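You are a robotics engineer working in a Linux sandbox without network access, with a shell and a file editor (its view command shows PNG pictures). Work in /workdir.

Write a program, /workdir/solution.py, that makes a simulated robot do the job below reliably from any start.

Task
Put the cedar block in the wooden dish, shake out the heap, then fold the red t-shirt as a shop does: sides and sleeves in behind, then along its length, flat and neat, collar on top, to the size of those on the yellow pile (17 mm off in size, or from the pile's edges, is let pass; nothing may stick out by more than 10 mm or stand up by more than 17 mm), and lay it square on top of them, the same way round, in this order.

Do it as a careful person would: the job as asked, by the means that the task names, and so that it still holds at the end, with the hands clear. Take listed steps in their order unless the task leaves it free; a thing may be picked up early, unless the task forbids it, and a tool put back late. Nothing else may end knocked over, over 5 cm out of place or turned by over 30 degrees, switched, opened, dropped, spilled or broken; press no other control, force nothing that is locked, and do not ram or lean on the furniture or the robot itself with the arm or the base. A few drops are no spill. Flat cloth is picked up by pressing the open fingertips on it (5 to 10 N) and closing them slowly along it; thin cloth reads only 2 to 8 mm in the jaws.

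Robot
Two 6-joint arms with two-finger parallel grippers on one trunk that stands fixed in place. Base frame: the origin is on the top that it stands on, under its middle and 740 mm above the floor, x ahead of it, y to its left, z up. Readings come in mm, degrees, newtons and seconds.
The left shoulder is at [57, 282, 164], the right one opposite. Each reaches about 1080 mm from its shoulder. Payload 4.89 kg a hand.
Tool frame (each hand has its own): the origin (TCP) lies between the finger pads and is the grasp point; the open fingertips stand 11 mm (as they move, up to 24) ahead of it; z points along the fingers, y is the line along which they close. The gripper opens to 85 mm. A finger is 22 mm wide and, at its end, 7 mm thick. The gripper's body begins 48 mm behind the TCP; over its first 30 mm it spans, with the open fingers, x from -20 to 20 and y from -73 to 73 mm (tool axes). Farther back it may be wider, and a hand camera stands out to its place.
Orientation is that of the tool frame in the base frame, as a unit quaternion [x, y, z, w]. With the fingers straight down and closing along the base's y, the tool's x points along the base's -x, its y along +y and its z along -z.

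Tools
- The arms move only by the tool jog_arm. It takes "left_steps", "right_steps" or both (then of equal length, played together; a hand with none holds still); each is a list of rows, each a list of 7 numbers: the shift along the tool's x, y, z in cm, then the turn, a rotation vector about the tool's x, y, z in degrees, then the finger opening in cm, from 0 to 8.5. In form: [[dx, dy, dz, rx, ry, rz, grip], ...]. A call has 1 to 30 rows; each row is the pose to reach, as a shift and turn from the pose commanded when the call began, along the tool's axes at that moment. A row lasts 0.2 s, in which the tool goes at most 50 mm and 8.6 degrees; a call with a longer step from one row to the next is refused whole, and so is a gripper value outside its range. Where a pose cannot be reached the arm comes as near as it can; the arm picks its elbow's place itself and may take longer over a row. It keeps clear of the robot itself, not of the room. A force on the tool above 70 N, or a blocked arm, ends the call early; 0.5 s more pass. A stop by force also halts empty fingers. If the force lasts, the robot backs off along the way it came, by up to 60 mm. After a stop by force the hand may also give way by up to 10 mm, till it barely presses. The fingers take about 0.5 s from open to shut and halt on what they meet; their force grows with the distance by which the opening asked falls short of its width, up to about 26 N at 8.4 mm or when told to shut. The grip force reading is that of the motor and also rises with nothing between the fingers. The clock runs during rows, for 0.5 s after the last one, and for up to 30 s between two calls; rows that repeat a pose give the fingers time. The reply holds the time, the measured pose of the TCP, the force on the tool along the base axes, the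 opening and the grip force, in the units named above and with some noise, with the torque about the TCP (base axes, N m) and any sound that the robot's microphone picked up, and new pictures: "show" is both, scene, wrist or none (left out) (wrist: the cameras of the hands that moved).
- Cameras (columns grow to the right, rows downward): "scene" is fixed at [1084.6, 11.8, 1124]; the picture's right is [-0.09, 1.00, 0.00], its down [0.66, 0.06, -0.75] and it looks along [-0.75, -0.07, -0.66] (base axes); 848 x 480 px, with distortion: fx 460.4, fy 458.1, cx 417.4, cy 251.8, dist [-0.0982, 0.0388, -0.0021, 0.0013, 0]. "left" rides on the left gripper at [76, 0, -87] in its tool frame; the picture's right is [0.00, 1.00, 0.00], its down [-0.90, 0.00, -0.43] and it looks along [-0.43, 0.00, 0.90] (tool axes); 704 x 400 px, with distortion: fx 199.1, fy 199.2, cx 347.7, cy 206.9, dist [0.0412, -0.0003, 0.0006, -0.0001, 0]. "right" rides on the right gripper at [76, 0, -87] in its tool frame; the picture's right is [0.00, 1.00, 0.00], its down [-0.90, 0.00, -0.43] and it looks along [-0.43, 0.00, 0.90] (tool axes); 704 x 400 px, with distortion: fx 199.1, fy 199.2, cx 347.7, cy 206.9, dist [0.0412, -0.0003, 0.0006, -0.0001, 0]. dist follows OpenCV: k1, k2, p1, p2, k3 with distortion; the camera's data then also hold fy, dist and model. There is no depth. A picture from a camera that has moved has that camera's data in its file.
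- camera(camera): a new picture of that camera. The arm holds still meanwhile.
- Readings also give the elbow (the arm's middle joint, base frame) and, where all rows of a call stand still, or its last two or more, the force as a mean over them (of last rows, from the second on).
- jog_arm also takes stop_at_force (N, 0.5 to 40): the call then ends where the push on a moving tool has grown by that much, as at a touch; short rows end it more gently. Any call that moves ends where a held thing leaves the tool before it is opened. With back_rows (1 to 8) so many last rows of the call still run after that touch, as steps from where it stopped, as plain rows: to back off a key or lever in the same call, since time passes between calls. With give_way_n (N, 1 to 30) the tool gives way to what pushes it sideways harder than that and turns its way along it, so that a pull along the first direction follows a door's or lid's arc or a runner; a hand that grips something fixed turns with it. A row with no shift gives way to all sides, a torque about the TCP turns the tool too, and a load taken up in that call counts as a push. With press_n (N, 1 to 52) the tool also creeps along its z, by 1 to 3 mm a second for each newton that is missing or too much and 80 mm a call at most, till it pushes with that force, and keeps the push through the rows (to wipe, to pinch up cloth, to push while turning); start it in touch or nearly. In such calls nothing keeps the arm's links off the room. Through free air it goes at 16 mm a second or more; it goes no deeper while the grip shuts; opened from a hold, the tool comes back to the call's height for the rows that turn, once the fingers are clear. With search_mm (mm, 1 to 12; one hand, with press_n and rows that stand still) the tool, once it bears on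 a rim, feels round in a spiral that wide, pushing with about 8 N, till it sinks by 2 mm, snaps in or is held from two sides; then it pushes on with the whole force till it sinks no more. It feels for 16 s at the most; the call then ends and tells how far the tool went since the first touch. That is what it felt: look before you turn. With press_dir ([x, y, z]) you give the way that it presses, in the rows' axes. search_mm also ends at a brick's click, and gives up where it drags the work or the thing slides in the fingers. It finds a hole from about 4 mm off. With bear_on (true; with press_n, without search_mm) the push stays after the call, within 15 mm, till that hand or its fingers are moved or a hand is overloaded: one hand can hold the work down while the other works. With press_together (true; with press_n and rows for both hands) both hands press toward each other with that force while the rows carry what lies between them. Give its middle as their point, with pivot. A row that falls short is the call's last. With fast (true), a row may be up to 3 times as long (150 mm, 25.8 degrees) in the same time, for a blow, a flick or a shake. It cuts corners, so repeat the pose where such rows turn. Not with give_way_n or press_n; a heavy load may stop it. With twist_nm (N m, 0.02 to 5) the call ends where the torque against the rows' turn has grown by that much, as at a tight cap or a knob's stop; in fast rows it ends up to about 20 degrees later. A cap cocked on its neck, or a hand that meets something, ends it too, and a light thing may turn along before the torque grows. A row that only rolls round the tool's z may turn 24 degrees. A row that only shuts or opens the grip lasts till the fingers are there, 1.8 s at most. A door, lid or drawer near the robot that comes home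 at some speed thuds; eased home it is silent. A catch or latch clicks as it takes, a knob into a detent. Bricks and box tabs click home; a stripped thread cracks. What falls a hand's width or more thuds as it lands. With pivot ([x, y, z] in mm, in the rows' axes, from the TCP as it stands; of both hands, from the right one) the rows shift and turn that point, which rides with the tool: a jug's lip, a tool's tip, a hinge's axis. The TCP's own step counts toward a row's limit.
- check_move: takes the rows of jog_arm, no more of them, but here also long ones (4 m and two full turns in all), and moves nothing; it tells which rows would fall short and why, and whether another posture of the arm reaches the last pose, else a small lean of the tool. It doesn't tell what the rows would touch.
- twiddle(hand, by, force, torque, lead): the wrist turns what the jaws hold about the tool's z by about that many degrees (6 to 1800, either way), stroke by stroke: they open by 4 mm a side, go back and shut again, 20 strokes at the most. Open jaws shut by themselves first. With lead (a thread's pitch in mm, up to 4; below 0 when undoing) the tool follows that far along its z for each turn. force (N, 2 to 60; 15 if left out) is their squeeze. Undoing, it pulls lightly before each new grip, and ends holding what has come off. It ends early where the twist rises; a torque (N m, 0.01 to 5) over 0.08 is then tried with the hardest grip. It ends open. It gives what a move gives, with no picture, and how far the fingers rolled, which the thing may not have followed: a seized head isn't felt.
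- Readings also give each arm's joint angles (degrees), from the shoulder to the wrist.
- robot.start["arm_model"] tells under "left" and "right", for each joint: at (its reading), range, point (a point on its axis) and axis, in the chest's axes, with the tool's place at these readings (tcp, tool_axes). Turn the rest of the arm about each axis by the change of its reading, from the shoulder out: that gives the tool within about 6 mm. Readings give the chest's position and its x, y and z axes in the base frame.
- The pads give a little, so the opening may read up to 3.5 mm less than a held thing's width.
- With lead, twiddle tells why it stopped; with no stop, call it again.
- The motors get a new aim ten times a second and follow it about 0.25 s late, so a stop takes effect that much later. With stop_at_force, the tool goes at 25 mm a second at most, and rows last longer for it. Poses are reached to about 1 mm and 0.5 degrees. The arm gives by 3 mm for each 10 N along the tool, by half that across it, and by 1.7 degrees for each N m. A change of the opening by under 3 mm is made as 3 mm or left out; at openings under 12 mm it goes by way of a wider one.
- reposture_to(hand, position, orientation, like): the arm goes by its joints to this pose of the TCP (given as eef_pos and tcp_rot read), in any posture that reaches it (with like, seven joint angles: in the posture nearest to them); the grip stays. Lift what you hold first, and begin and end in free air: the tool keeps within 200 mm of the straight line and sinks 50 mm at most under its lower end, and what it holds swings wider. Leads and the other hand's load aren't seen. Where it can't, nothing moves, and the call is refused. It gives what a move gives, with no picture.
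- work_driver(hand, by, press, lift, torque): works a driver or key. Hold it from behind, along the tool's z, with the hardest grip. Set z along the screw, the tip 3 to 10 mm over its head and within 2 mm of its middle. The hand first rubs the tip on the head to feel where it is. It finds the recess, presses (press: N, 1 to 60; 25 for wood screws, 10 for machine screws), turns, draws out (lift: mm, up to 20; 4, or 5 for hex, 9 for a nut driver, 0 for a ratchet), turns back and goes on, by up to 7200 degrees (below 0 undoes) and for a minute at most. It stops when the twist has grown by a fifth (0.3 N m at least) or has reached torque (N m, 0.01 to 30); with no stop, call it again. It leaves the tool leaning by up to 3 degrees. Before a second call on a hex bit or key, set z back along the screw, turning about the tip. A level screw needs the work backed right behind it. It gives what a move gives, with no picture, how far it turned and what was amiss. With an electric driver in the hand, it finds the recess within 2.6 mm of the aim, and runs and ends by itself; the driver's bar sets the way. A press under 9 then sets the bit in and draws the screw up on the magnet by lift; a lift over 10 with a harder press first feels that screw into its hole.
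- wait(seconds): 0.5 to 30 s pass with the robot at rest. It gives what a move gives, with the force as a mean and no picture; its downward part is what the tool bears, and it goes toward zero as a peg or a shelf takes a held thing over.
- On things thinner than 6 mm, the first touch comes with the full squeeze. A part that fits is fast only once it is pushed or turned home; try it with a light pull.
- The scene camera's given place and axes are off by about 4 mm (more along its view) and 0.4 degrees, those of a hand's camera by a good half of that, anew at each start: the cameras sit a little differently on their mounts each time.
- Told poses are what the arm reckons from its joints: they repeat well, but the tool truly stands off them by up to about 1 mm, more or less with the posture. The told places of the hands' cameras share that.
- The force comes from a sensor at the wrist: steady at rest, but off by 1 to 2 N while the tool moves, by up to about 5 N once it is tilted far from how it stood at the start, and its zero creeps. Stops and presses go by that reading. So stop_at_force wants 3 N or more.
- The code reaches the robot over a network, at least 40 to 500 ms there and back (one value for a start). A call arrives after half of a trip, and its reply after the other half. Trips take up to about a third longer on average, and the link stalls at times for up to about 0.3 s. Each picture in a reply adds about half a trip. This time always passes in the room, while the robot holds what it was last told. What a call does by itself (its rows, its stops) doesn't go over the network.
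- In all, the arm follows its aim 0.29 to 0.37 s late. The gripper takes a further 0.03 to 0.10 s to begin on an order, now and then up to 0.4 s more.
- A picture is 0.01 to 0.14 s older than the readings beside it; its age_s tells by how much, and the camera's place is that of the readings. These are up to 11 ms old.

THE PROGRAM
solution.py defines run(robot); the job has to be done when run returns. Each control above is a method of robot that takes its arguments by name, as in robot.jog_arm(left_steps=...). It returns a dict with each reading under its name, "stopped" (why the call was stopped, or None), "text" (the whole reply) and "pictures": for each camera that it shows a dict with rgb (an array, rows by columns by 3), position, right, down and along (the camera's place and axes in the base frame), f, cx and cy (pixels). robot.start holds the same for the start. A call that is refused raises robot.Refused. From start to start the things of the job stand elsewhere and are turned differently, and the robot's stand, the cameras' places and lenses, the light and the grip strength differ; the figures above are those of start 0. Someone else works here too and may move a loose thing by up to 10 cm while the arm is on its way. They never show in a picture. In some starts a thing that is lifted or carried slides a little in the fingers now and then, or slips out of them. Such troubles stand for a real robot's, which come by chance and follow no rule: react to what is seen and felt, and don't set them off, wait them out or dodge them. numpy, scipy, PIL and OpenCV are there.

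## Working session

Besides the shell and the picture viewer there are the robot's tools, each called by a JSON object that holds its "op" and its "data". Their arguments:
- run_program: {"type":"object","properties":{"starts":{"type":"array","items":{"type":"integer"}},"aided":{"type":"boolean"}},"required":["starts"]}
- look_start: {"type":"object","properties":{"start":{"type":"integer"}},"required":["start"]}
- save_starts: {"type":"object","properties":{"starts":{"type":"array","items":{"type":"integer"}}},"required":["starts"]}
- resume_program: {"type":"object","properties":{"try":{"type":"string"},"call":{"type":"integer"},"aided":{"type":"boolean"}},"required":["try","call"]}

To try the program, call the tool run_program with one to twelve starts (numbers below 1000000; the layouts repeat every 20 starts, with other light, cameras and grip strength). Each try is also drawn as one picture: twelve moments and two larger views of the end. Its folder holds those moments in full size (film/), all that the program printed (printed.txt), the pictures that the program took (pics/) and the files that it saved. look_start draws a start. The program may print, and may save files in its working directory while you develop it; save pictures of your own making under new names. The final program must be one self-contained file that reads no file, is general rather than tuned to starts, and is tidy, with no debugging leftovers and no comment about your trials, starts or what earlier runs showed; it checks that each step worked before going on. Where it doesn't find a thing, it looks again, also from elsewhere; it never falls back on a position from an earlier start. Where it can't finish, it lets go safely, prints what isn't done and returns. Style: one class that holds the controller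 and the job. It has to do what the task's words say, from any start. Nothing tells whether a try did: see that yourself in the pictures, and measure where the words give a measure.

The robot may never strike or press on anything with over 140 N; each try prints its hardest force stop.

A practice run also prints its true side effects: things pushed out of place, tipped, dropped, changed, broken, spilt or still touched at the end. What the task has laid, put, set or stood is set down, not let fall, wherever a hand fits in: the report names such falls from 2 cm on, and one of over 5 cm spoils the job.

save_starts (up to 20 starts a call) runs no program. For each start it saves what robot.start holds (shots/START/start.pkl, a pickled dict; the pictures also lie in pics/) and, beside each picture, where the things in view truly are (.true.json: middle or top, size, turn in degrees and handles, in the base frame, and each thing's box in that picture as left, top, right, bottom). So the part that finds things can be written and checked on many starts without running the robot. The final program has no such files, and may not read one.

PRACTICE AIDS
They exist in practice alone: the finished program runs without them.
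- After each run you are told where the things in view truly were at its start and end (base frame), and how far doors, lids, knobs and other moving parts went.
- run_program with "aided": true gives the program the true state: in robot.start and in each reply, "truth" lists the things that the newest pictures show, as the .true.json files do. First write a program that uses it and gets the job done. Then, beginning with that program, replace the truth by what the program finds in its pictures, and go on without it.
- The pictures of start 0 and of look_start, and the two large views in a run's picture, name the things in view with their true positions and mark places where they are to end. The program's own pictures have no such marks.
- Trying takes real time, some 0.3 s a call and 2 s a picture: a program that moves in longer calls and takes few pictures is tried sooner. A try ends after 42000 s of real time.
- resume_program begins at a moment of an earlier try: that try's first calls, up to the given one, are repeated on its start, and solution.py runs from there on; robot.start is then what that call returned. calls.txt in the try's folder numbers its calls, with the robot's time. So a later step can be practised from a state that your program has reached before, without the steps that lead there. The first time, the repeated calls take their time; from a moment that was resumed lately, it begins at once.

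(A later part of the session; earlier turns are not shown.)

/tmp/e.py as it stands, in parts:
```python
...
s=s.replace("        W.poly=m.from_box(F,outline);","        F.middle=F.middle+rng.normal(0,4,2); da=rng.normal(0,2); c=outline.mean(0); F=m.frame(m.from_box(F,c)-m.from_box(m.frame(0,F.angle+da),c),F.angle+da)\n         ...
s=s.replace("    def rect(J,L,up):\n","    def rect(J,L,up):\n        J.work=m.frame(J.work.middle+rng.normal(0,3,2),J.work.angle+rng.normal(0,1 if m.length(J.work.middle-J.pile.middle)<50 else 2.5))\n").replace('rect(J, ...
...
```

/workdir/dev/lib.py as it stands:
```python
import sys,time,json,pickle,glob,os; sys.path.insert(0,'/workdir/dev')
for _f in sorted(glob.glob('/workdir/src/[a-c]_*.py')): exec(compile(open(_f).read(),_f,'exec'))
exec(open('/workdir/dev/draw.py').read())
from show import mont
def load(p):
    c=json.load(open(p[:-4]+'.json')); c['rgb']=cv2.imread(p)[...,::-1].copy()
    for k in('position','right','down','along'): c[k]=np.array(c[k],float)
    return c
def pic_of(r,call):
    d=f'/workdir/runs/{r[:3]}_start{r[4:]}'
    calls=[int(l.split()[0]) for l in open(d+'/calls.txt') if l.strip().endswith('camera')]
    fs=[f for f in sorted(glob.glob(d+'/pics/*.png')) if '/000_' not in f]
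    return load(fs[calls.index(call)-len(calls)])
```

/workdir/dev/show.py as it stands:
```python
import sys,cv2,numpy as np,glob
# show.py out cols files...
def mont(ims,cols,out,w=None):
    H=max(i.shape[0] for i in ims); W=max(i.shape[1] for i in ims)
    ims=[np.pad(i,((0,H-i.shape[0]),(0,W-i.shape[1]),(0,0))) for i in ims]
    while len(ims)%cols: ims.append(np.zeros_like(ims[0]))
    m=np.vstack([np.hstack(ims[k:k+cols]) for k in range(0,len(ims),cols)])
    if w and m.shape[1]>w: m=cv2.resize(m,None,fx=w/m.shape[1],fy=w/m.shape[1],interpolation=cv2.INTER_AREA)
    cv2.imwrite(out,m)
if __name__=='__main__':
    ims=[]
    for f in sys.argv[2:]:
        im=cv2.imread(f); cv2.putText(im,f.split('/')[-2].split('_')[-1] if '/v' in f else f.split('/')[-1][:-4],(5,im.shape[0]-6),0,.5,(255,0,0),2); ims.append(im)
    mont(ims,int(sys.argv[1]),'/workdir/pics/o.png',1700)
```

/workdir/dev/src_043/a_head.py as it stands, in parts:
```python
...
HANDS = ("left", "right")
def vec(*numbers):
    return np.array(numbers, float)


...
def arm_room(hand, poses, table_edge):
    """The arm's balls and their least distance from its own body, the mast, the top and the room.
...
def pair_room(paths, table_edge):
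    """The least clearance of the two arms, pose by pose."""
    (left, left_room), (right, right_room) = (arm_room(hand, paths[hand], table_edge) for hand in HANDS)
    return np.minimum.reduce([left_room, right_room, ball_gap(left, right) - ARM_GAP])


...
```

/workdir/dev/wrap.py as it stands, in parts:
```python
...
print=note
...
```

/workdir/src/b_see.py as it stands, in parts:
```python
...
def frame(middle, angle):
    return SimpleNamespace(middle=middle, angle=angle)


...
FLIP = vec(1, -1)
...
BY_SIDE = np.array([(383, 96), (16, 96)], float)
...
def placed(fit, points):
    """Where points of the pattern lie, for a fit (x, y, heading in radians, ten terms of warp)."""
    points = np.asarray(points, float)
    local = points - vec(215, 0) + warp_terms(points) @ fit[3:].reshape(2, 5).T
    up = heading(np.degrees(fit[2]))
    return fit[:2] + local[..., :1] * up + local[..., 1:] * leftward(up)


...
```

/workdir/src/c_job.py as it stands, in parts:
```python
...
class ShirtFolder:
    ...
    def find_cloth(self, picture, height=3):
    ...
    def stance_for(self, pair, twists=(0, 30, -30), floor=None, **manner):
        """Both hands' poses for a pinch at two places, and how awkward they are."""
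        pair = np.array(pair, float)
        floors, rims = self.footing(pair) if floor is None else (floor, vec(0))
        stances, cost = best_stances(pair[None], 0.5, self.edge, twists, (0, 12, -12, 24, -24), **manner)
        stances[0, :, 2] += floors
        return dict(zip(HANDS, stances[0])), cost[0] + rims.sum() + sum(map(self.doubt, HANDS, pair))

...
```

View /workdir/pics/o.png

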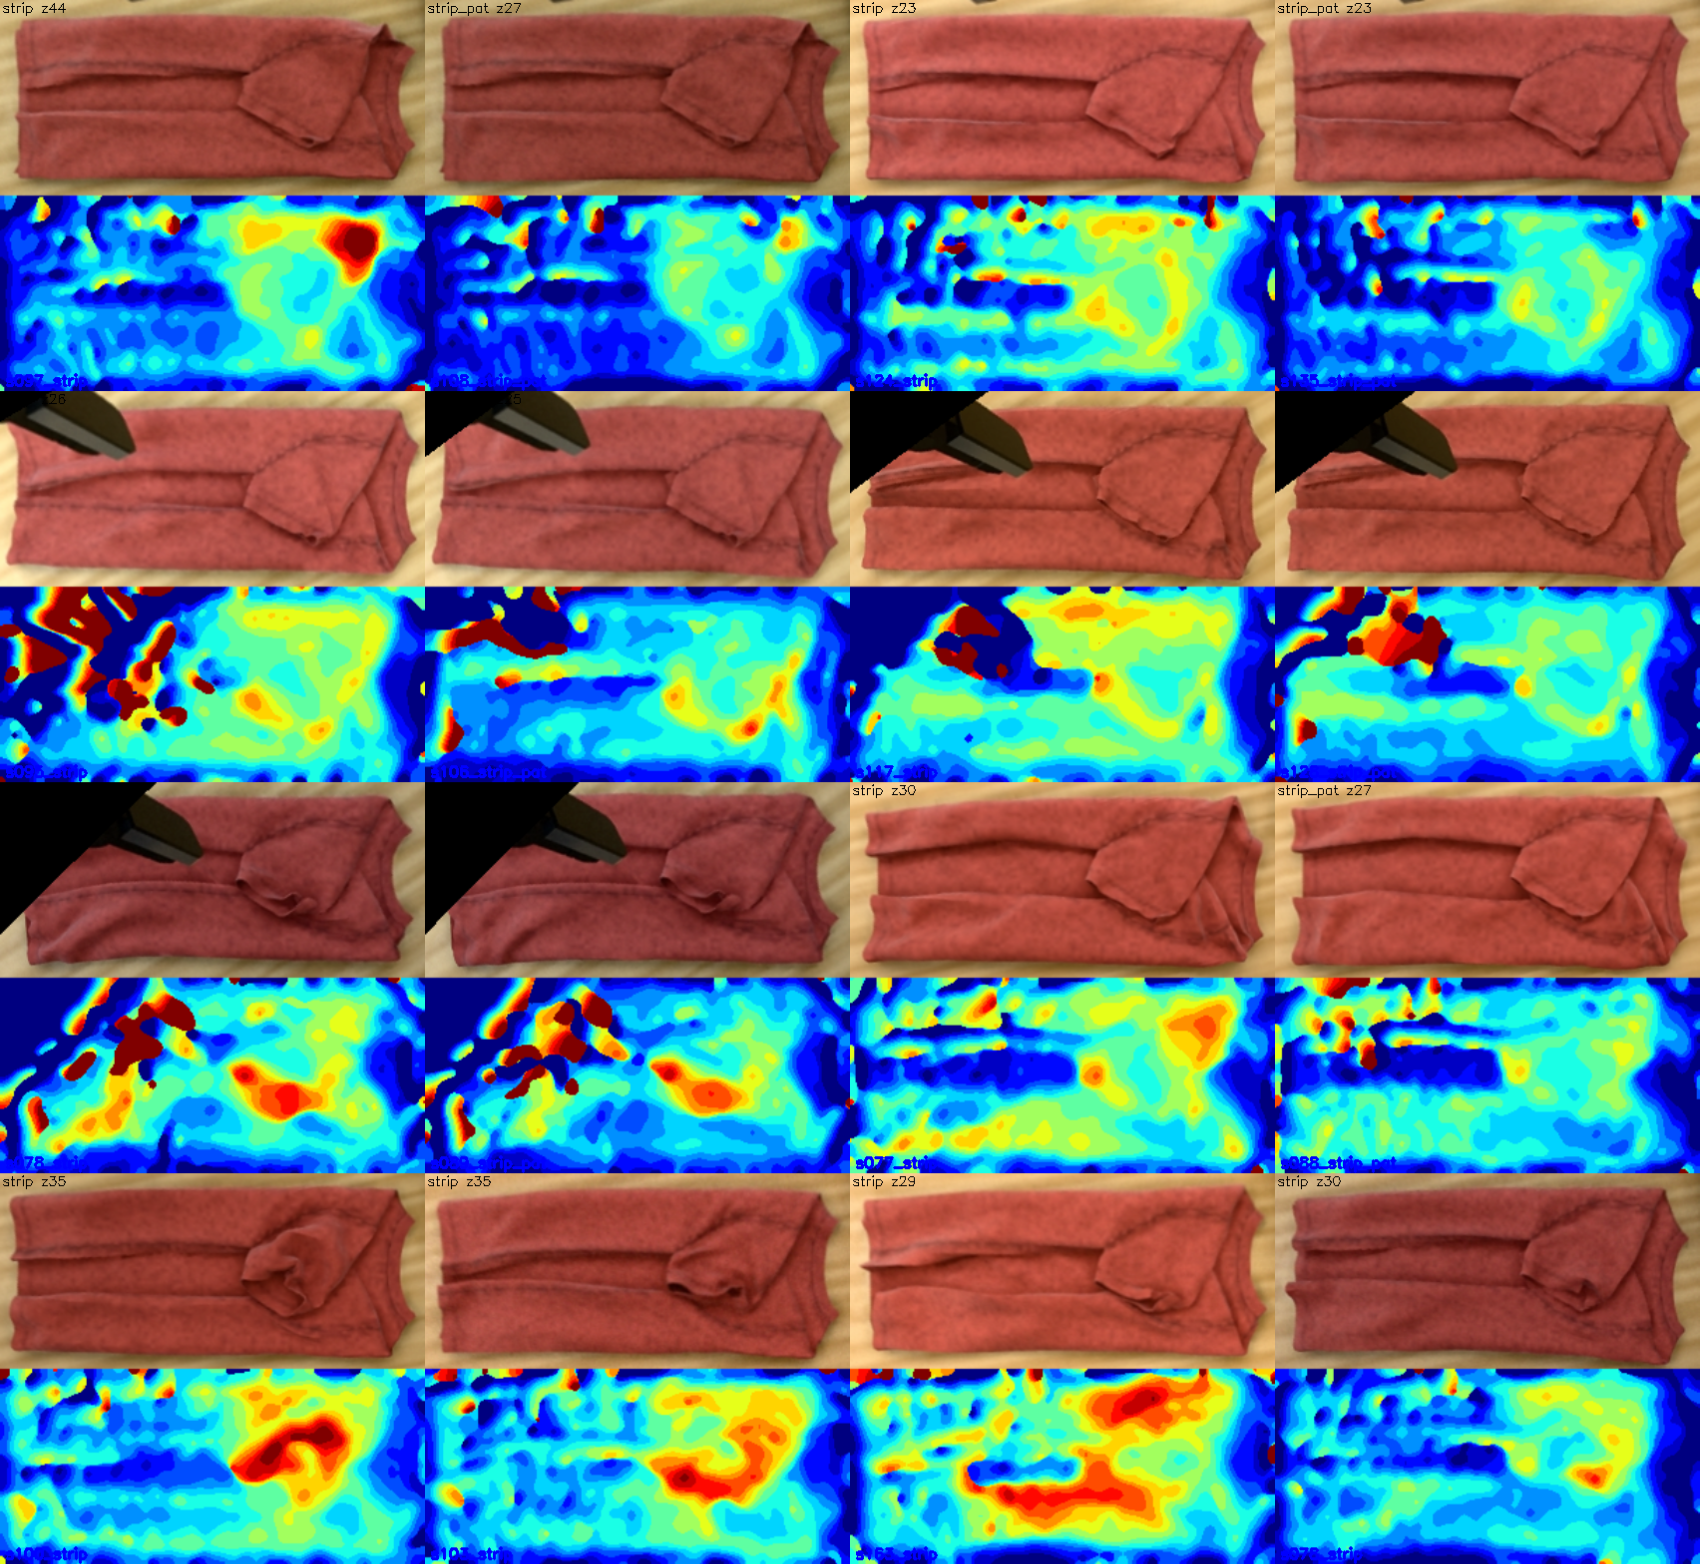

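```bash
cd /workdir; cat > /tmp/t.py <<'E'
exec(open('/workdir/dev/lib.py').read())
J=ShirtFolder.__new__(ShirtFolder); J.edge=656.; J.tried=[]
J.pile=frame(vec(478,232),183.5); J.pile.size=vec(220,182); J.dish=frame(vec(547,-512),26.6); J.dish.size=vec(164,114)
p=pic_of('044_185',73); s=J.find_cloth(p)
st,c=J.stance_for(placed(s.fit, BY_SIDE*FLIP+((0,0),(0,9))),(0,20,-20)); print(np.round(st['left']),np.round(st['right']),c)
print(pair_room({h:st[h][None] for h in HANDS},656))
print(arm_room('left',st['left'][None],656)[1])
E
python3 /tmp/t.py; python3 dev/show.py 2 runs/044_start185/v073_first_side.jpg runs/044_start185/v079_relay.jpg; ls runs/044_start185/film; cat src/a_head.py
```

```text
[172.  50.   0.   3.   0.   0.  32.] [528.  68.   0. 183.   0.   0.  32.] 0.0
[37.07629476]
[37.07629476]
00_0s.png
01_27s.png
02_46s.png
03_75s.png
04_111s.png
05_144s.png
06_173s.png
07_221s.png
08_280s.png
09_353s.png
10_416s.png
11_505s.png
"""Put the block in the dish, shake out the red t-shirt, fold it and lay it on the yellow pile.

Lengths are in mm and angles in degrees, in the base frame. A hand's pose is seven numbers:
the place of the fingertips (x, y) and the height of their lowest corner, the yaw of the tool (the
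fingers close at right angles to it), the lean of the wrist (along x and y) and the finger opening.
"""
from contextlib import suppress
from types import SimpleNamespace

import cv2
import numpy as np
from scipy import ndimage
from scipy.spatial.transform import Rotation

HANDS = ("left", "right")


def vec(*numbers):
    return np.array(numbers, float)


def heading(angle):
    angle = np.radians(angle)
    return np.stack([np.cos(angle), np.sin(angle)], -1)


def bearing(direction):
    return np.degrees(np.arctan2(direction[..., 1], direction[..., 0]))


def wrap(angle):
    return (angle + 180) % 360 - 180


def length(vector):
    return np.linalg.norm(vector, axis=-1)


def unit(vector):
    return vector / np.maximum(length(vector), 1e-9)[..., None]


def leftward(direction):
    return np.stack([-direction[..., 1], direction[..., 0]], -1)


def pose(place, height, yaw, opening=0.0, lean=(0.0, 0.0)):
    return vec(place[0], place[1], height, yaw, lean[0], lean[1], opening)


def changed(old, rise=0.0, shift=(0.0, 0.0), opening=None):
    return pose(old[:2] + shift, old[2] + rise, old[3], old[6] if opening is None else opening, old[4:6])


def along(corners, step):
    """Points spread evenly along a chain of corners."""
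    points = []
    for a, b in zip(corners, corners[1:]):
        count = max(1, round(length(b - a) / step))
        points += [a + (b - a) * (k + 0.5) / count for k in range(count)]
    return np.array(points)


# ---------------------------------------------------------------------------- the arms

SHOULDER = vec(60, -420, 164)
JOINT_RANGE = np.array([[-170, 170], [-95, 112], [2, 158], [-66, 273], [15, 165], [-175, 175]])
# Each link is a row of balls between two points of the arm:
# the points, the stretch between them that it covers, the radii at its ends, the count.
LINKS = {"foot": ((0, 1), (0, 1), (72, 72), 2), "shoulder": ((1, 2), (0, 1.07), (82, 93), 3),
         "upper arm": ((2, 3), (0.2, 0.53), (54, 64), 3), "elbow cap": ((2, 3), (0.69, 0.89), (74, 107), 3),
         "elbow": ((4, 3), (0, 0.6), (70, 70), 2), "forearm": ((4, 5), (0.15, 0.9), (52, 56), 7),
         "wrist": ((5, 6), (0, 0.8), (62, 75), 3), "knuckle": ((6, 7), (0.45, 0.96), (40, 51), 2),
         "hand": ((7, 8), (0.2, 1.3), (42, 38), 6), "camera": ((9, 9), (0, 0), (25, 25), 1),
         "fingers": ((10, 11), (0, 1), (22, 22), 2)}
BALL_MIX = np.array([np.eye(12)[a] * (1 - f) + np.eye(12)[b] * f
                     for (a, b), stretch, _, count in LINKS.values() for f in np.linspace(*stretch, count)])
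BALL_RADIUS = np.concatenate([np.linspace(*radii, count) for _, _, radii, count in LINKS.values()])
BALL_LINK = np.repeat(np.arange(len(LINKS)), [link[3] for link in LINKS.values()])
LEANS = np.array([(x, y) for x in range(-56, 57, 8) for y in range(-56, 57, 8) if np.hypot(x, y) <= 57], float)
ARM_GAP, HOVER = 10, 22
HALF_WAY_DOWN = vec(0, 0, HOVER / 2, 0, 0, 0, 0)


def fingertips(axes, opening):
    """From the TCP to the middle of the fingertips, at the height of their lowest corner."""
    reach = 24 - 57 * (1 - np.sqrt(1 - ((opening / 2 - 5) / 57) ** 2))
    drop = 9 * abs(axes[..., 2:, 0]) + (opening / 2 + 5) * abs(axes[..., 2:, 1])
    return axes[..., 2] * reach - drop * vec(0, 0, 1)


def tilting(lean):
    lean = np.radians(lean)
    return Rotation.from_rotvec(np.stack([-lean[..., 1], lean[..., 0], 0 * lean[..., 0]], -1)).as_matrix()


def tool_frames(poses):
    """TCP places and tool axes (as columns) of a list of poses."""
    upright = np.zeros((len(poses), 3, 3))
    upright[:, :2, 0] = -heading(poses[:, 3])
    upright[:, :2, 1] = heading(poses[:, 3] + 90)
    upright[:, 2, 2] = -1
    axes = tilting(poses[:, 4:6]) @ upright
    return poses[:, :3] - fingertips(axes, poses[:, 6:]), axes


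def arm_shape(hand, poses):
    """Balls that cover the arm in its elbow-up posture, and the room left to its joints' ends."""
    def dot(a, b):
        return (a * b).sum(1)

    tcp, axes = tool_frames(poses)
    side = -1 if hand == "left" else 1
    mirror, up = vec(1, side, 1), vec(0, 0, 1)
    tool_x, tool_z = axes[..., 0] * mirror, axes[..., 2] * mirror
    wrist = tcp * mirror - 242 * tool_z
    radius = np.maximum(length((wrist - SHOULDER)[:, :2]), 1)
    pan = np.radians(bearing(wrist - SHOULDER)) - np.arcsin(np.minimum(134 / radius, 1))
    out = np.stack([np.cos(pan), np.sin(pan), 0 * pan], 1)
    inward = np.cross(up, out)
    knuckle = unit(np.cross(tool_z, inward))
    reach, rise = dot(wrist - 100 * knuckle - SHOULDER, out), (wrist - 100 * knuckle - SHOULDER)[:, 2]
    cosine = (reach ** 2 + rise ** 2 - 425 ** 2 - 392 ** 2) / (2 * 425 * 392)
    bend = np.arccos(np.clip(cosine, -1, 1))
    lift = np.arctan2(reach, rise) - np.arctan2(392 * np.sin(bend), 425 + 392 * np.cos(bend))
    joints = np.degrees(np.stack([
        pan, lift, bend, lift + bend + np.arctan2(knuckle[:, 2], dot(knuckle, out)),
        np.arccos(np.clip(dot(tool_z, inward), -1, 1)),
        np.arctan2(dot(np.cross(tool_x, knuckle), tool_z), -dot(tool_x, knuckle))], 1))
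    joints[:, 5] += 360 * np.round((joints[:, 0] - side * poses[:, 3] - joints[:, 5]) / 360)
    room = 5 * np.minimum(joints - JOINT_RANGE[:, 0], JOINT_RANGE[:, 1] - joints).min(1)
    room = np.minimum.reduce([room, radius - 160, (0.96 - cosine) * 300])
    shoulder = SHOULDER + 0 * out
    elbow = shoulder + 425 * (np.sin(lift)[:, None] * out + np.cos(lift)[:, None] * up)
    chain = [shoulder - 100 * up, shoulder, shoulder + 138 * inward, elbow + 138 * inward, elbow,
             shoulder + reach[:, None] * out + rise[:, None] * up, wrist - 100 * knuckle, wrist]
    on_tool = [(0, 0, -70), (76, 0, -87), (0, 42, -45), (0, -42, -45)]
    points = [p * mirror for p in chain] + [tcp + axes @ vec(*p) for p in on_tool]
    return (BALL_MIX @ np.stack(points, 1)).astype(np.float32), room


def ball_gap(balls, others, mine=slice(None), theirs=slice(None)):
    a, b = balls[..., mine, :], others[..., theirs, :]
    squares = (a * a).sum(-1)[..., None] + (b * b).sum(-1)[..., None, :] - 2 * a @ np.swapaxes(b, -1, -2)
    gaps = np.sqrt(np.maximum(squares, 0)) - (BALL_RADIUS[mine][:, None] + BALL_RADIUS[theirs]).astype(np.float32)
    return gaps.min((-1, -2))


def arm_room(hand, poses, table_edge):
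    """The arm's balls and their least distance from its own body, the mast, the top and the room.

    The bench stands between a wall on the left and a pillar on the right.
    """
    balls, room = arm_shape(hand, poses)
    x, y, z = np.moveaxis(balls, -1, 0)
    behind = min(table_edge - 625, 0)
    wall = np.hypot(np.maximum(x - behind + 65, 0), np.maximum(477 - y, 0))
    pillar = np.hypot(np.maximum(x - behind - 70, 0), np.maximum(y + 532, 0))
    mast = np.minimum(np.hypot(x - 25 + 0.236 * z, y) - 28, length(balls - vec(0, 0, 50)) - 60)
    moving = BALL_LINK >= 2
    gaps = [(np.minimum.reduce([wall, pillar, mast]) - BALL_RADIUS)[:, moving].min(1),
            (z - BALL_RADIUS)[:, moving & (BALL_LINK <= 7)].min(1) - 35,
            ball_gap(balls, balls, BALL_LINK >= 7, BALL_LINK <= 3), room]
    return balls, np.minimum.reduce(gaps)


def best_leans(hand, path, fixed, others, table_edge):
    """Lean the wrist along a path of poses, as little as keeps the arm clear of everything."""
    options = np.repeat(path[:, None], len(LEANS), 1)
    astray = length(LEANS - path[:, None, 4:6])
    options[..., 4:6] = LEANS
    balls, room = arm_room(hand, options.reshape(-1, 7), table_edge)
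    balls = balls.reshape(len(path), len(LEANS), -1, 3)
    room = np.minimum(room.reshape(len(path), -1), ball_gap(balls, others[:, None]) - ARM_GAP)
    cost = astray ** 2 / 10 + np.maximum(16 - room, 0) ** 2 * 4
    cost[fixed] = 1e4 * astray[fixed] ** 2
    change = length(LEANS[:, None] - LEANS)
    change = change ** 2 * np.where(change < 12, 0.3, 30)
    total, came_from = cost[0], []
    for row in cost[1:]:
        came_from.append((total + change).argmin(1))
        total = row + (total + change).min(1)
    picks = [total.argmin()]
    for previous in came_from[::-1]:
        picks.append(previous[picks[-1]])
    leaned = path.copy()
    leaned[~fixed, 4:6] = ndimage.gaussian_filter1d(LEANS[picks[::-1]], 0.7, axis=0, mode="nearest")[~fixed]
    return leaned


def pair_room(paths, table_edge):
    """The least clearance of the two arms, pose by pose."""
    (left, left_room), (right, right_room) = (arm_room(hand, paths[hand], table_edge) for hand in HANDS)
    return np.minimum.reduce([left_room, right_room, ball_gap(left, right) - ARM_GAP])


def line_of(pair):
    """Bearing from the right hand's place to the left hand's; 90 is the natural one."""
    return wrap(bearing(pair[..., 0, :2] - pair[..., 1, :2]) - 90) + 90


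def stance_options(places, height, yaws, pitches, opening):
    """For each place, the poses with any of its yaws and any lean about the fingers' line."""
    options = np.zeros((len(places), yaws.shape[1], len(pitches), 7))
    options[..., :2] = places[:, None, None]
    options[..., 2] = height
    options[..., 3] = yaws[..., None]
    options[..., 4:6] = heading(yaws)[:, :, None] * pitches[:, None]
    options[..., 6] = opening
    return options.reshape(len(places), -1, 7)


def cramp(room):
    return np.maximum(22 - room, 0) ** 2 / 8 + 1000 * (room < 4)


def best_stances(pairs, height, table_edge, twists, pitches, opening=32, lean=(0, 0), drift=None):
    """For pairs of places: both hands' poses, closing across the line between them, and their cost.

    With a drift, the poses also have to leave room for shifting by that much.
    """
    options = []
    for index, hand in enumerate(HANDS):
        yaws = line_of(pairs)[:, None] + vec(*twists) - 180 * (hand == "left")
        options.append(stance_options(pairs[:, index], height, yaws, vec(*pitches), opening))
        options[-1][..., 4:6] += lean
    liking = (np.minimum(abs(vec(*twists)), 30)[:, None] / 10 + vec(*pitches) ** 2 / 40).ravel()
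    total = 0
    for shift in [HALF_WAY_DOWN] if drift is None else [HALF_WAY_DOWN, pose(drift, 0, 0)]:
        balls, costs = [], []
        for hand, poses in zip(HANDS, options):
            shape, room = arm_room(hand, poses.reshape(-1, 7) + shift, table_edge)
            balls.append(shape.reshape(len(pairs), -1, len(BALL_RADIUS), 3))
            costs.append(cramp(room).reshape(len(pairs), -1) + liking)
        between = cramp(ball_gap(balls[0][:, :, None], balls[1][:, None]) - ARM_GAP)
        total = np.maximum(total, costs[0][:, :, None] + costs[1][:, None] + between)
    rows = np.arange(len(pairs))
    left, right = np.unravel_index(total.reshape(len(pairs), -1).argmin(1), total.shape[1:])
    return np.stack([options[0][rows, left], options[1][rows, right]], 1), total[rows, left, right]


def spread(corners, counts):
    """Poses between corners, so many for each leg, with the first corner in front."""
    legs = [np.linspace(a, b, count + 1)[1:] for a, b, count in zip(corners, corners[1:], counts)]
    return np.vstack([corners[:1]] + legs)


def rows_needed(path, step, turn):
    tcp, axes = tool_frames(path)
    turns = Rotation.from_matrix(np.swapaxes(axes[:-1], 1, 2) @ axes[1:]).magnitude()
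    need = np.maximum.reduce([length(np.diff(tcp, axis=0)) / step, np.degrees(turns) / turn,
                              abs(np.diff(path[:, 3])) / turn])
    return np.maximum(np.ceil(need - 1e-6), 1).astype(int)
```

View /workdir/pics/o.png

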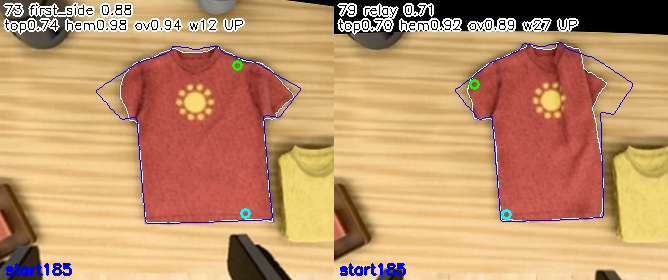

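```bash
cd /workdir; sed -n 14,100p runs/044_start184/log.txt | cut -c1-170 | grep -v "^ *[0-9]* *[0-9]* *[0-9]* lay at"; python3 dev/show.py 5 $(ls runs/044_start184/v*.jpg | head -15) runs/044_start195/v*.jpg
```

```text
 28    36    43 cloth top0.00 hem0.35 ov0.24 w29 dn whole {'lies_open': 0.21, 'top_z': 106, 'own_corners': [[172, 157, 2], [118, 135, 1], [46, 217, 1], [183, 80, 1]], 'ne
 28    36    43 == draw_out
 30    48   279 pinched l[520, 570, 280, 0, 0, 0] o=85.1 F[0, 0, 0] r[198, 112, 0, 0, 0, 0] o=8.1 F[0, 0, 9]
 32    55   445 hung [450, -130, 490, 90, 0] l[520, 570, 280, 0, 0, 0] o=85.1 F[0, 0, 1] r[450, -130, 490, 0, 0, 0] o=7.6 F[0, 0, 0]
 34    63   635 release l[520, 570, 280, 0, 0, 0] o=85.1 F[1, 0, 1] r[142, -120, 7, 0, 8, 8] o=7.6 F[3, -1, 5]
 37    68   692 cloth top0.30 hem0.42 ov0.45 w45 dn whole {'lies_open': 0.3, 'top_z': 56, 'own_corners': [[327, -102, 35], [391, -1, 9], [391, -26, 1], [165, -142, 25]], 
 37    68   692 == open_up
 40    84  1030 pinched l[104, -88, 0, 11, 0, 0] o=6.7 F[1, -2, 14] r[382, -36, 0, 191, 0, 0] o=5.6 F[1, -1, 6]
 43    94  1355 hung [450, -100, 469, 90, 310] l[451, 55, 469, -90, 0, 0] o=4.5 F[0, -1, 0] r[450, -255, 469, 90, 0, 0] o=4.8 F[0, 1, 0]
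 45   103  1595 release l[74, -147, 7, -54, 6, 8] o=4.5 F[2, 0, 4] r[256, -397, 7, 126, 16, 0] o=4.8 F[0, 1, 0]
 48   109  1626 cloth top0.52 hem0.35 ov0.49 w42 dn CUT {'lies_open': 0.34, 'top_z': 42, 'own_corners': [[242, -250, 2], [333, -316, 7], [268, -408, 3], [180, -69, 1]], '
 50   111  1629 cloth top0.50 hem0.34 ov0.49 w41 dn whole {'lies_open': 0.34, 'top_z': 42, 'own_corners': [[242, -250, 2], [333, -316, 7], [268, -408, 3], [180, -69, 1]],
 50   111  1629 == open_up
 52   124  1860 pinched l[286, -220, 0, -99, 2, 12] o=5.9 F[-2, 0, 7] r[256, -400, 0, 51, 15, 19] o=3.1 F[1, 1, 9]
 55   134  2102 hung [450, -99, 469, 90, 236] l[450, 19, 469, -90, 0, 0] o=4.8 F[1, -1, 0] r[450, -218, 469, 60, 0, 0] o=2.8 F[0, 1, 0]
 57   142  2283 release l[130, 56, 7, -90, 0, 0] o=4.8 F[3, -2, 8] r[130, -180, 7, 60, 16, 16] o=2.8 F[1, 0, 1]
 60   150  2343 cloth top0.26 hem0.84 ov0.74 w37 UP whole {'lies_open': 0.58, 'top_z': 40, 'own_corners': [[302, -36, 5], [174, -24, 22], [118, -158, 10], [524, 65, 9]], 
 60   150  2343 == relay
 63   166  2554 pinched l[116, 58, 0, -119, 0, 0] o=3.6 F[1, -1, 12] r[118, -152, 0, 121, -12, 21] o=4.8 F[2, 0, 9]
 63   166  2554    tight 1 43 [116, 58, 22, -119, 4, -1] [118, -152, 22, 121, -4, 17] 2.8 [[19], [3]]
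 63   166  2554    tight 2 43 [116, 58, 28, -119, 6, -2] [118, -152, 28, 121, 0, 16] -6.3 [[18], [-6]]
 63   166  2554    tight 3 43 [116, 58, 42, -119, 8, -6] [118, -152, 42, 121, 8, 16] -9.4 [[20], [-9]]
 63   166  2554    tight 4 43 [116, 58, 56, -119, 8, -10] [118, -152, 56, 121, 16, 16] -5.2 [[19], [-4]]
 63   166  2554    tight 5 43 [116, 58, 70, -119, 8, -14] [118, -152, 70, 121, 24, 16] -3.4 [[24], [7]]
 63   166  2554   room -9.4 {'left': [[116, 58, 14, -119, 2, 0, 0], [450, 18, 440, -120, 0, 0, 0]], 'right': [[118, -152, 14, 121, -8, 18, 0], [450, -218, 440, 120, 0, 0,
 63   166  2554 setback: the arms have no room for a move
 64   168  2601 release l[116, 58, 10, -119, 0, 0] o=3.6 F[1, 0, 1] r[118, -152, 10, 121, -12, 21] o=2.5 F[1, 0, 0]
 67   175  2636 cloth top0.26 hem0.86 ov0.75 w37 UP whole {'lies_open': 0.57, 'top_z': 34, 'own_corners': [[298, -35, 5], [163, -20, 24], [109, -160, 14], [519, 65, 9]], 
 67   175  2636 == open_up
 70   191  2873 pinched l[506, 68, 0, -179, 0, 0] o=4.5 F[2, -1, 6] r[110, 62, 0, 1, 12, 0] o=3.1 F[1, -3, 12]
 73   203  3136 hung [449, -100, 469, 90, 470] l[450, 135, 469, -90, 0, 0] o=3.9 F[0, -2, 0] r[448, -336, 469, 90, 0, 0] o=3.1 F[1, 1, 0]
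 75   210  3305 release l[117, -68, 7, -60, 0, 0] o=3.9 F[2, -2, 1] r[353, -476, 7, 120, 0, 0] o=3.1 F[1, 2, 3]
 78   217  3341 cloth top0.17 hem0.63 ov0.70 w37 UP whole {'lies_open': 0.56, 'top_z': 29, 'own_corners': [[425, -201, 2], [411, -405, 19], [524, -327, 11], [112, -82, 13
 78   217  3341 == open_up
 81   232  3523 pinched l[128, -98, 0, -32, 0, 0] o=4.8 F[0, 0, 4] r[508, -332, 0, 148, 0, 0] o=4.5 F[0, -1, 5]
 84   241  3667 hung [450, -99, 469, 90, 487] l[451, 144, 469, -90, 0, 0] o=4.5 F[1, -2, 0] r[449, -343, 469, 90, 0, 0] o=3.9 F[1, 1, 0]
 86   249  3793 release l[113, -61, 7, -60, 0, 0] o=4.5 F[2, -1, 1] r[357, -483, 7, 120, 0, 0] o=3.9 F[0, 1, 0]
 89   255  3819 cloth top0.37 hem0.98 ov0.86 w41 dn whole {'lies_open': 0.74, 'top_z': 25, 'own_corners': [[398, 9, 6], [579, -248, 10], [369, -483, 10], [111, -60, 21]],
 89   255  3819 == relay
 92   271  4034 pinched l[144, -110, 0, 21, 0, 0] o=6.4 F[0, 2, 11] r[394, -14, 0, 201, 0, 0] o=3.6 F[2, -1, 5]
 95   282  4197 hung [450, -100, 469, 90, 321] l[450, 60, 469, -90, 0, 0] o=3.6 F[1, -2, 0] r[450, -261, 469, 90, 0, 0] o=3.6 F[1, 1, 0]
 97   290  4325 release l[96, -145, 7, -60, 6, 8] o=3.9 F[2, 0, 8] r[256, -423, 7, 120, 16, 0] o=3.6 F[0, 1, 0]
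100   296  4360 cloth top0.61 hem0.99 ov0.92 w26 UP whole {'lies_open': 0.83, 'top_z': 62, 'own_corners': [[239, -434, 11], [519, -326, 3], [467, 12, 6], [117, -118, 59]]
100   296  4360 == relay
103   312  4523 pinched l[354, -6, 0, -149, 0, 0] o=4.5 F[1, 0, 3] r[146, -132, 0, 61, 6, 11] o=6.7 F[3, -1, 14]
105   321  4673 hung [450, -100, 440, 90, 249] l[450, 25, 440, -90, 0, 0] o=3.9 F[0, -1, 1] r[450, -225, 440, 120, 0, 0] o=3.9 F[0, 0, 0]
107   328  4793 release l[153, 75, 7, -90, 0, 0] o=3.9 F[1, 0, 0] r[153, -175, 7, 120, 8, 16] o=3.9 F[3, 0, 1]
110   336  4825 cloth top0.24 hem0.99 ov0.89 w30 UP whole {'lies_open': 0.8, 'top_z': 39, 'own_corners': [[453, -275, 5], [512, 27, 2], [208, 167, 4], [115, -189, 5]], 'n
110   336  4826 == relay
113   351  5032 pinched l[210, 118, 0, -19, 0, 0] o=4.5 F[1, -2, 7] r[496, 20, 0, 161, 0, 0] o=5.6 F[-1, -1, 5]
116   360  5213 hung [449, -101, 469, 90, 331] l[450, 65, 469, -90, 0, 0] o=2.0 F[1, -2, 0] r[449, -266, 469, 90, 0, 0] o=3.1 F[0, 1, -1]
118   368  5320 release l[79, -161, 7, -54, 6, 8] o=2.0 F[1, -1, 2] r[273, -429, 7, 126, 14, -6] o=2.8 F[0, 2, 1]
121   375  5339 cloth top0.89 hem0.95 ov0.94 w13 dn whole {'lies_open': 0.93, 'top_z': 23, 'own_corners': [[517, -314, 2], [258, -438, 13], [86, -124, 14], [465, 7, 3]], 
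121   375  5339 == relay
123   388  5431 pinched l[416, -6, 0, -74, 0, 0] o=4.5 F[0, 0, 5] r[504, -310, 0, 106, 0, 0] o=4.8 F[0, 0, 5]
126   396  5532 hung [450, -101, 470, 90, 361] l[449, 80, 470, -90, 0, 0] o=4.5 F[1, -1, 0] r[450, -281, 470, 90, 0, 0] o=4.8 F[1, 1, -1]
128   405  5620 release l[86, -128, 7, -60, 6, 6] o=4.5 F[1, -2, 1] r[266, -440, 7, 120, 14, 0] o=4.5 F[1, 1, 0]
131   412  5637 cloth top0.76 hem0.98 ov0.93 w12 UP whole {'lies_open': 0.93, 'top_z': 26, 'own_corners': [[247, -455, 10], [515, -343, 2], [494, -31, 1], [118, -108, 8]]
131   412  5637 == relay
134   428  5733 pinched l[354, -8, 0, -159, 0, 0] o=4.8 F[0, -2, 5] r[126, -94, 0, 21, 11, 4] o=4.8 F[1, -2, 5]
136   437  5825 hung [450, -100, 440, 90, 250] l[450, 25, 440, -90, 0, 0] o=3.9 F[1, -1, 0] r[450, -225, 440, 90, 0, 0] o=3.9 F[0, 0, -1]
138   445  5884 release l[153, 63, 7, -90, 0, 0] o=4.5 F[1, -1, 2] r[153, -187, 7, 90, 16, 16] o=3.9 F[2, 0, 0]
141   452  5903 cloth top0.73 hem0.97 ov0.95 w16 UP whole {'lies_open': 0.93, 'top_z': 25, 'own_corners': [[526, -205, 6], [526, 94, 2], [259, 117, 24], [204, -285, 18]],
141   452  5903 == first_side
144   468  5994 pinched l[151, 47, 0, -2, 0, 0] o=3.9 F[1, -1, 6] r[515, 36, 0, 178, 0, 0] o=3.6 F[2, 0, 6]
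146   476  6061 hung [450, -100, 380, 90, 371] l[450, 85, 380, -90, 0, 0] o=3.9 F[1, 0, 0] r[450, -285, 380, 90, 0, 0] o=3.1 F[0, 0, 0]
148   485  6154 release l[275, 41, 7, -84, 0, 0] o=3.9 F[2, -1, 2] r[313, -327, 7, 96, 0, 6] o=3.1 F[1, 0, 2]
151   492  6171 work one side in dn {'middle': [407, -121], 'angle': 95.4, 'size': [440, 254]} R [-124, -123, -124, -126, -130, -195, -189, -102] L [124, 129, 128, 127, 1
151   492  6171 == second_side
153   499  6195 pinched l[574, 5, 0, -85, 0, 0] o=3.6 F[2, 0, 4] r[527, -312, 0, 95, 0, 0] o=2.5 F[2, 0, 5]
154   503  6291 release l[345, -17, 12, -85, 0, 0] o=3.6 F[1, 0, 1] r[420, -322, 9, 95, 0, 0] o=2.5 F[0, 1, 0]
157   510  6332 work strip dn {'middle': [364, -130], 'angle': 96.6, 'size': [439, 175]} R [-79, -83, -87, -87, -89, -87, -89, -93] L [86, 89, 88, 86, 86, 88, 90, 92]  {'
163   514  6338 STEREO strip 29.0 [8, 16, 24, 26]
163   514  6338 == collar_down
166   524  6391 pinched l[418, 56, -1, -174, -1, 5] o=3.1 F[0, 2, 10] r[268, 38, -1, 6, -12, 4] o=4.8 F[0, 3, 7]
167   527  6436 release l[464, -350, 16, -174, 0, 0] o=3.1 F[0, 1, 2] r[313, -366, 16, 6, 8, -8] o=4.5 F[0, 1, 1]
```

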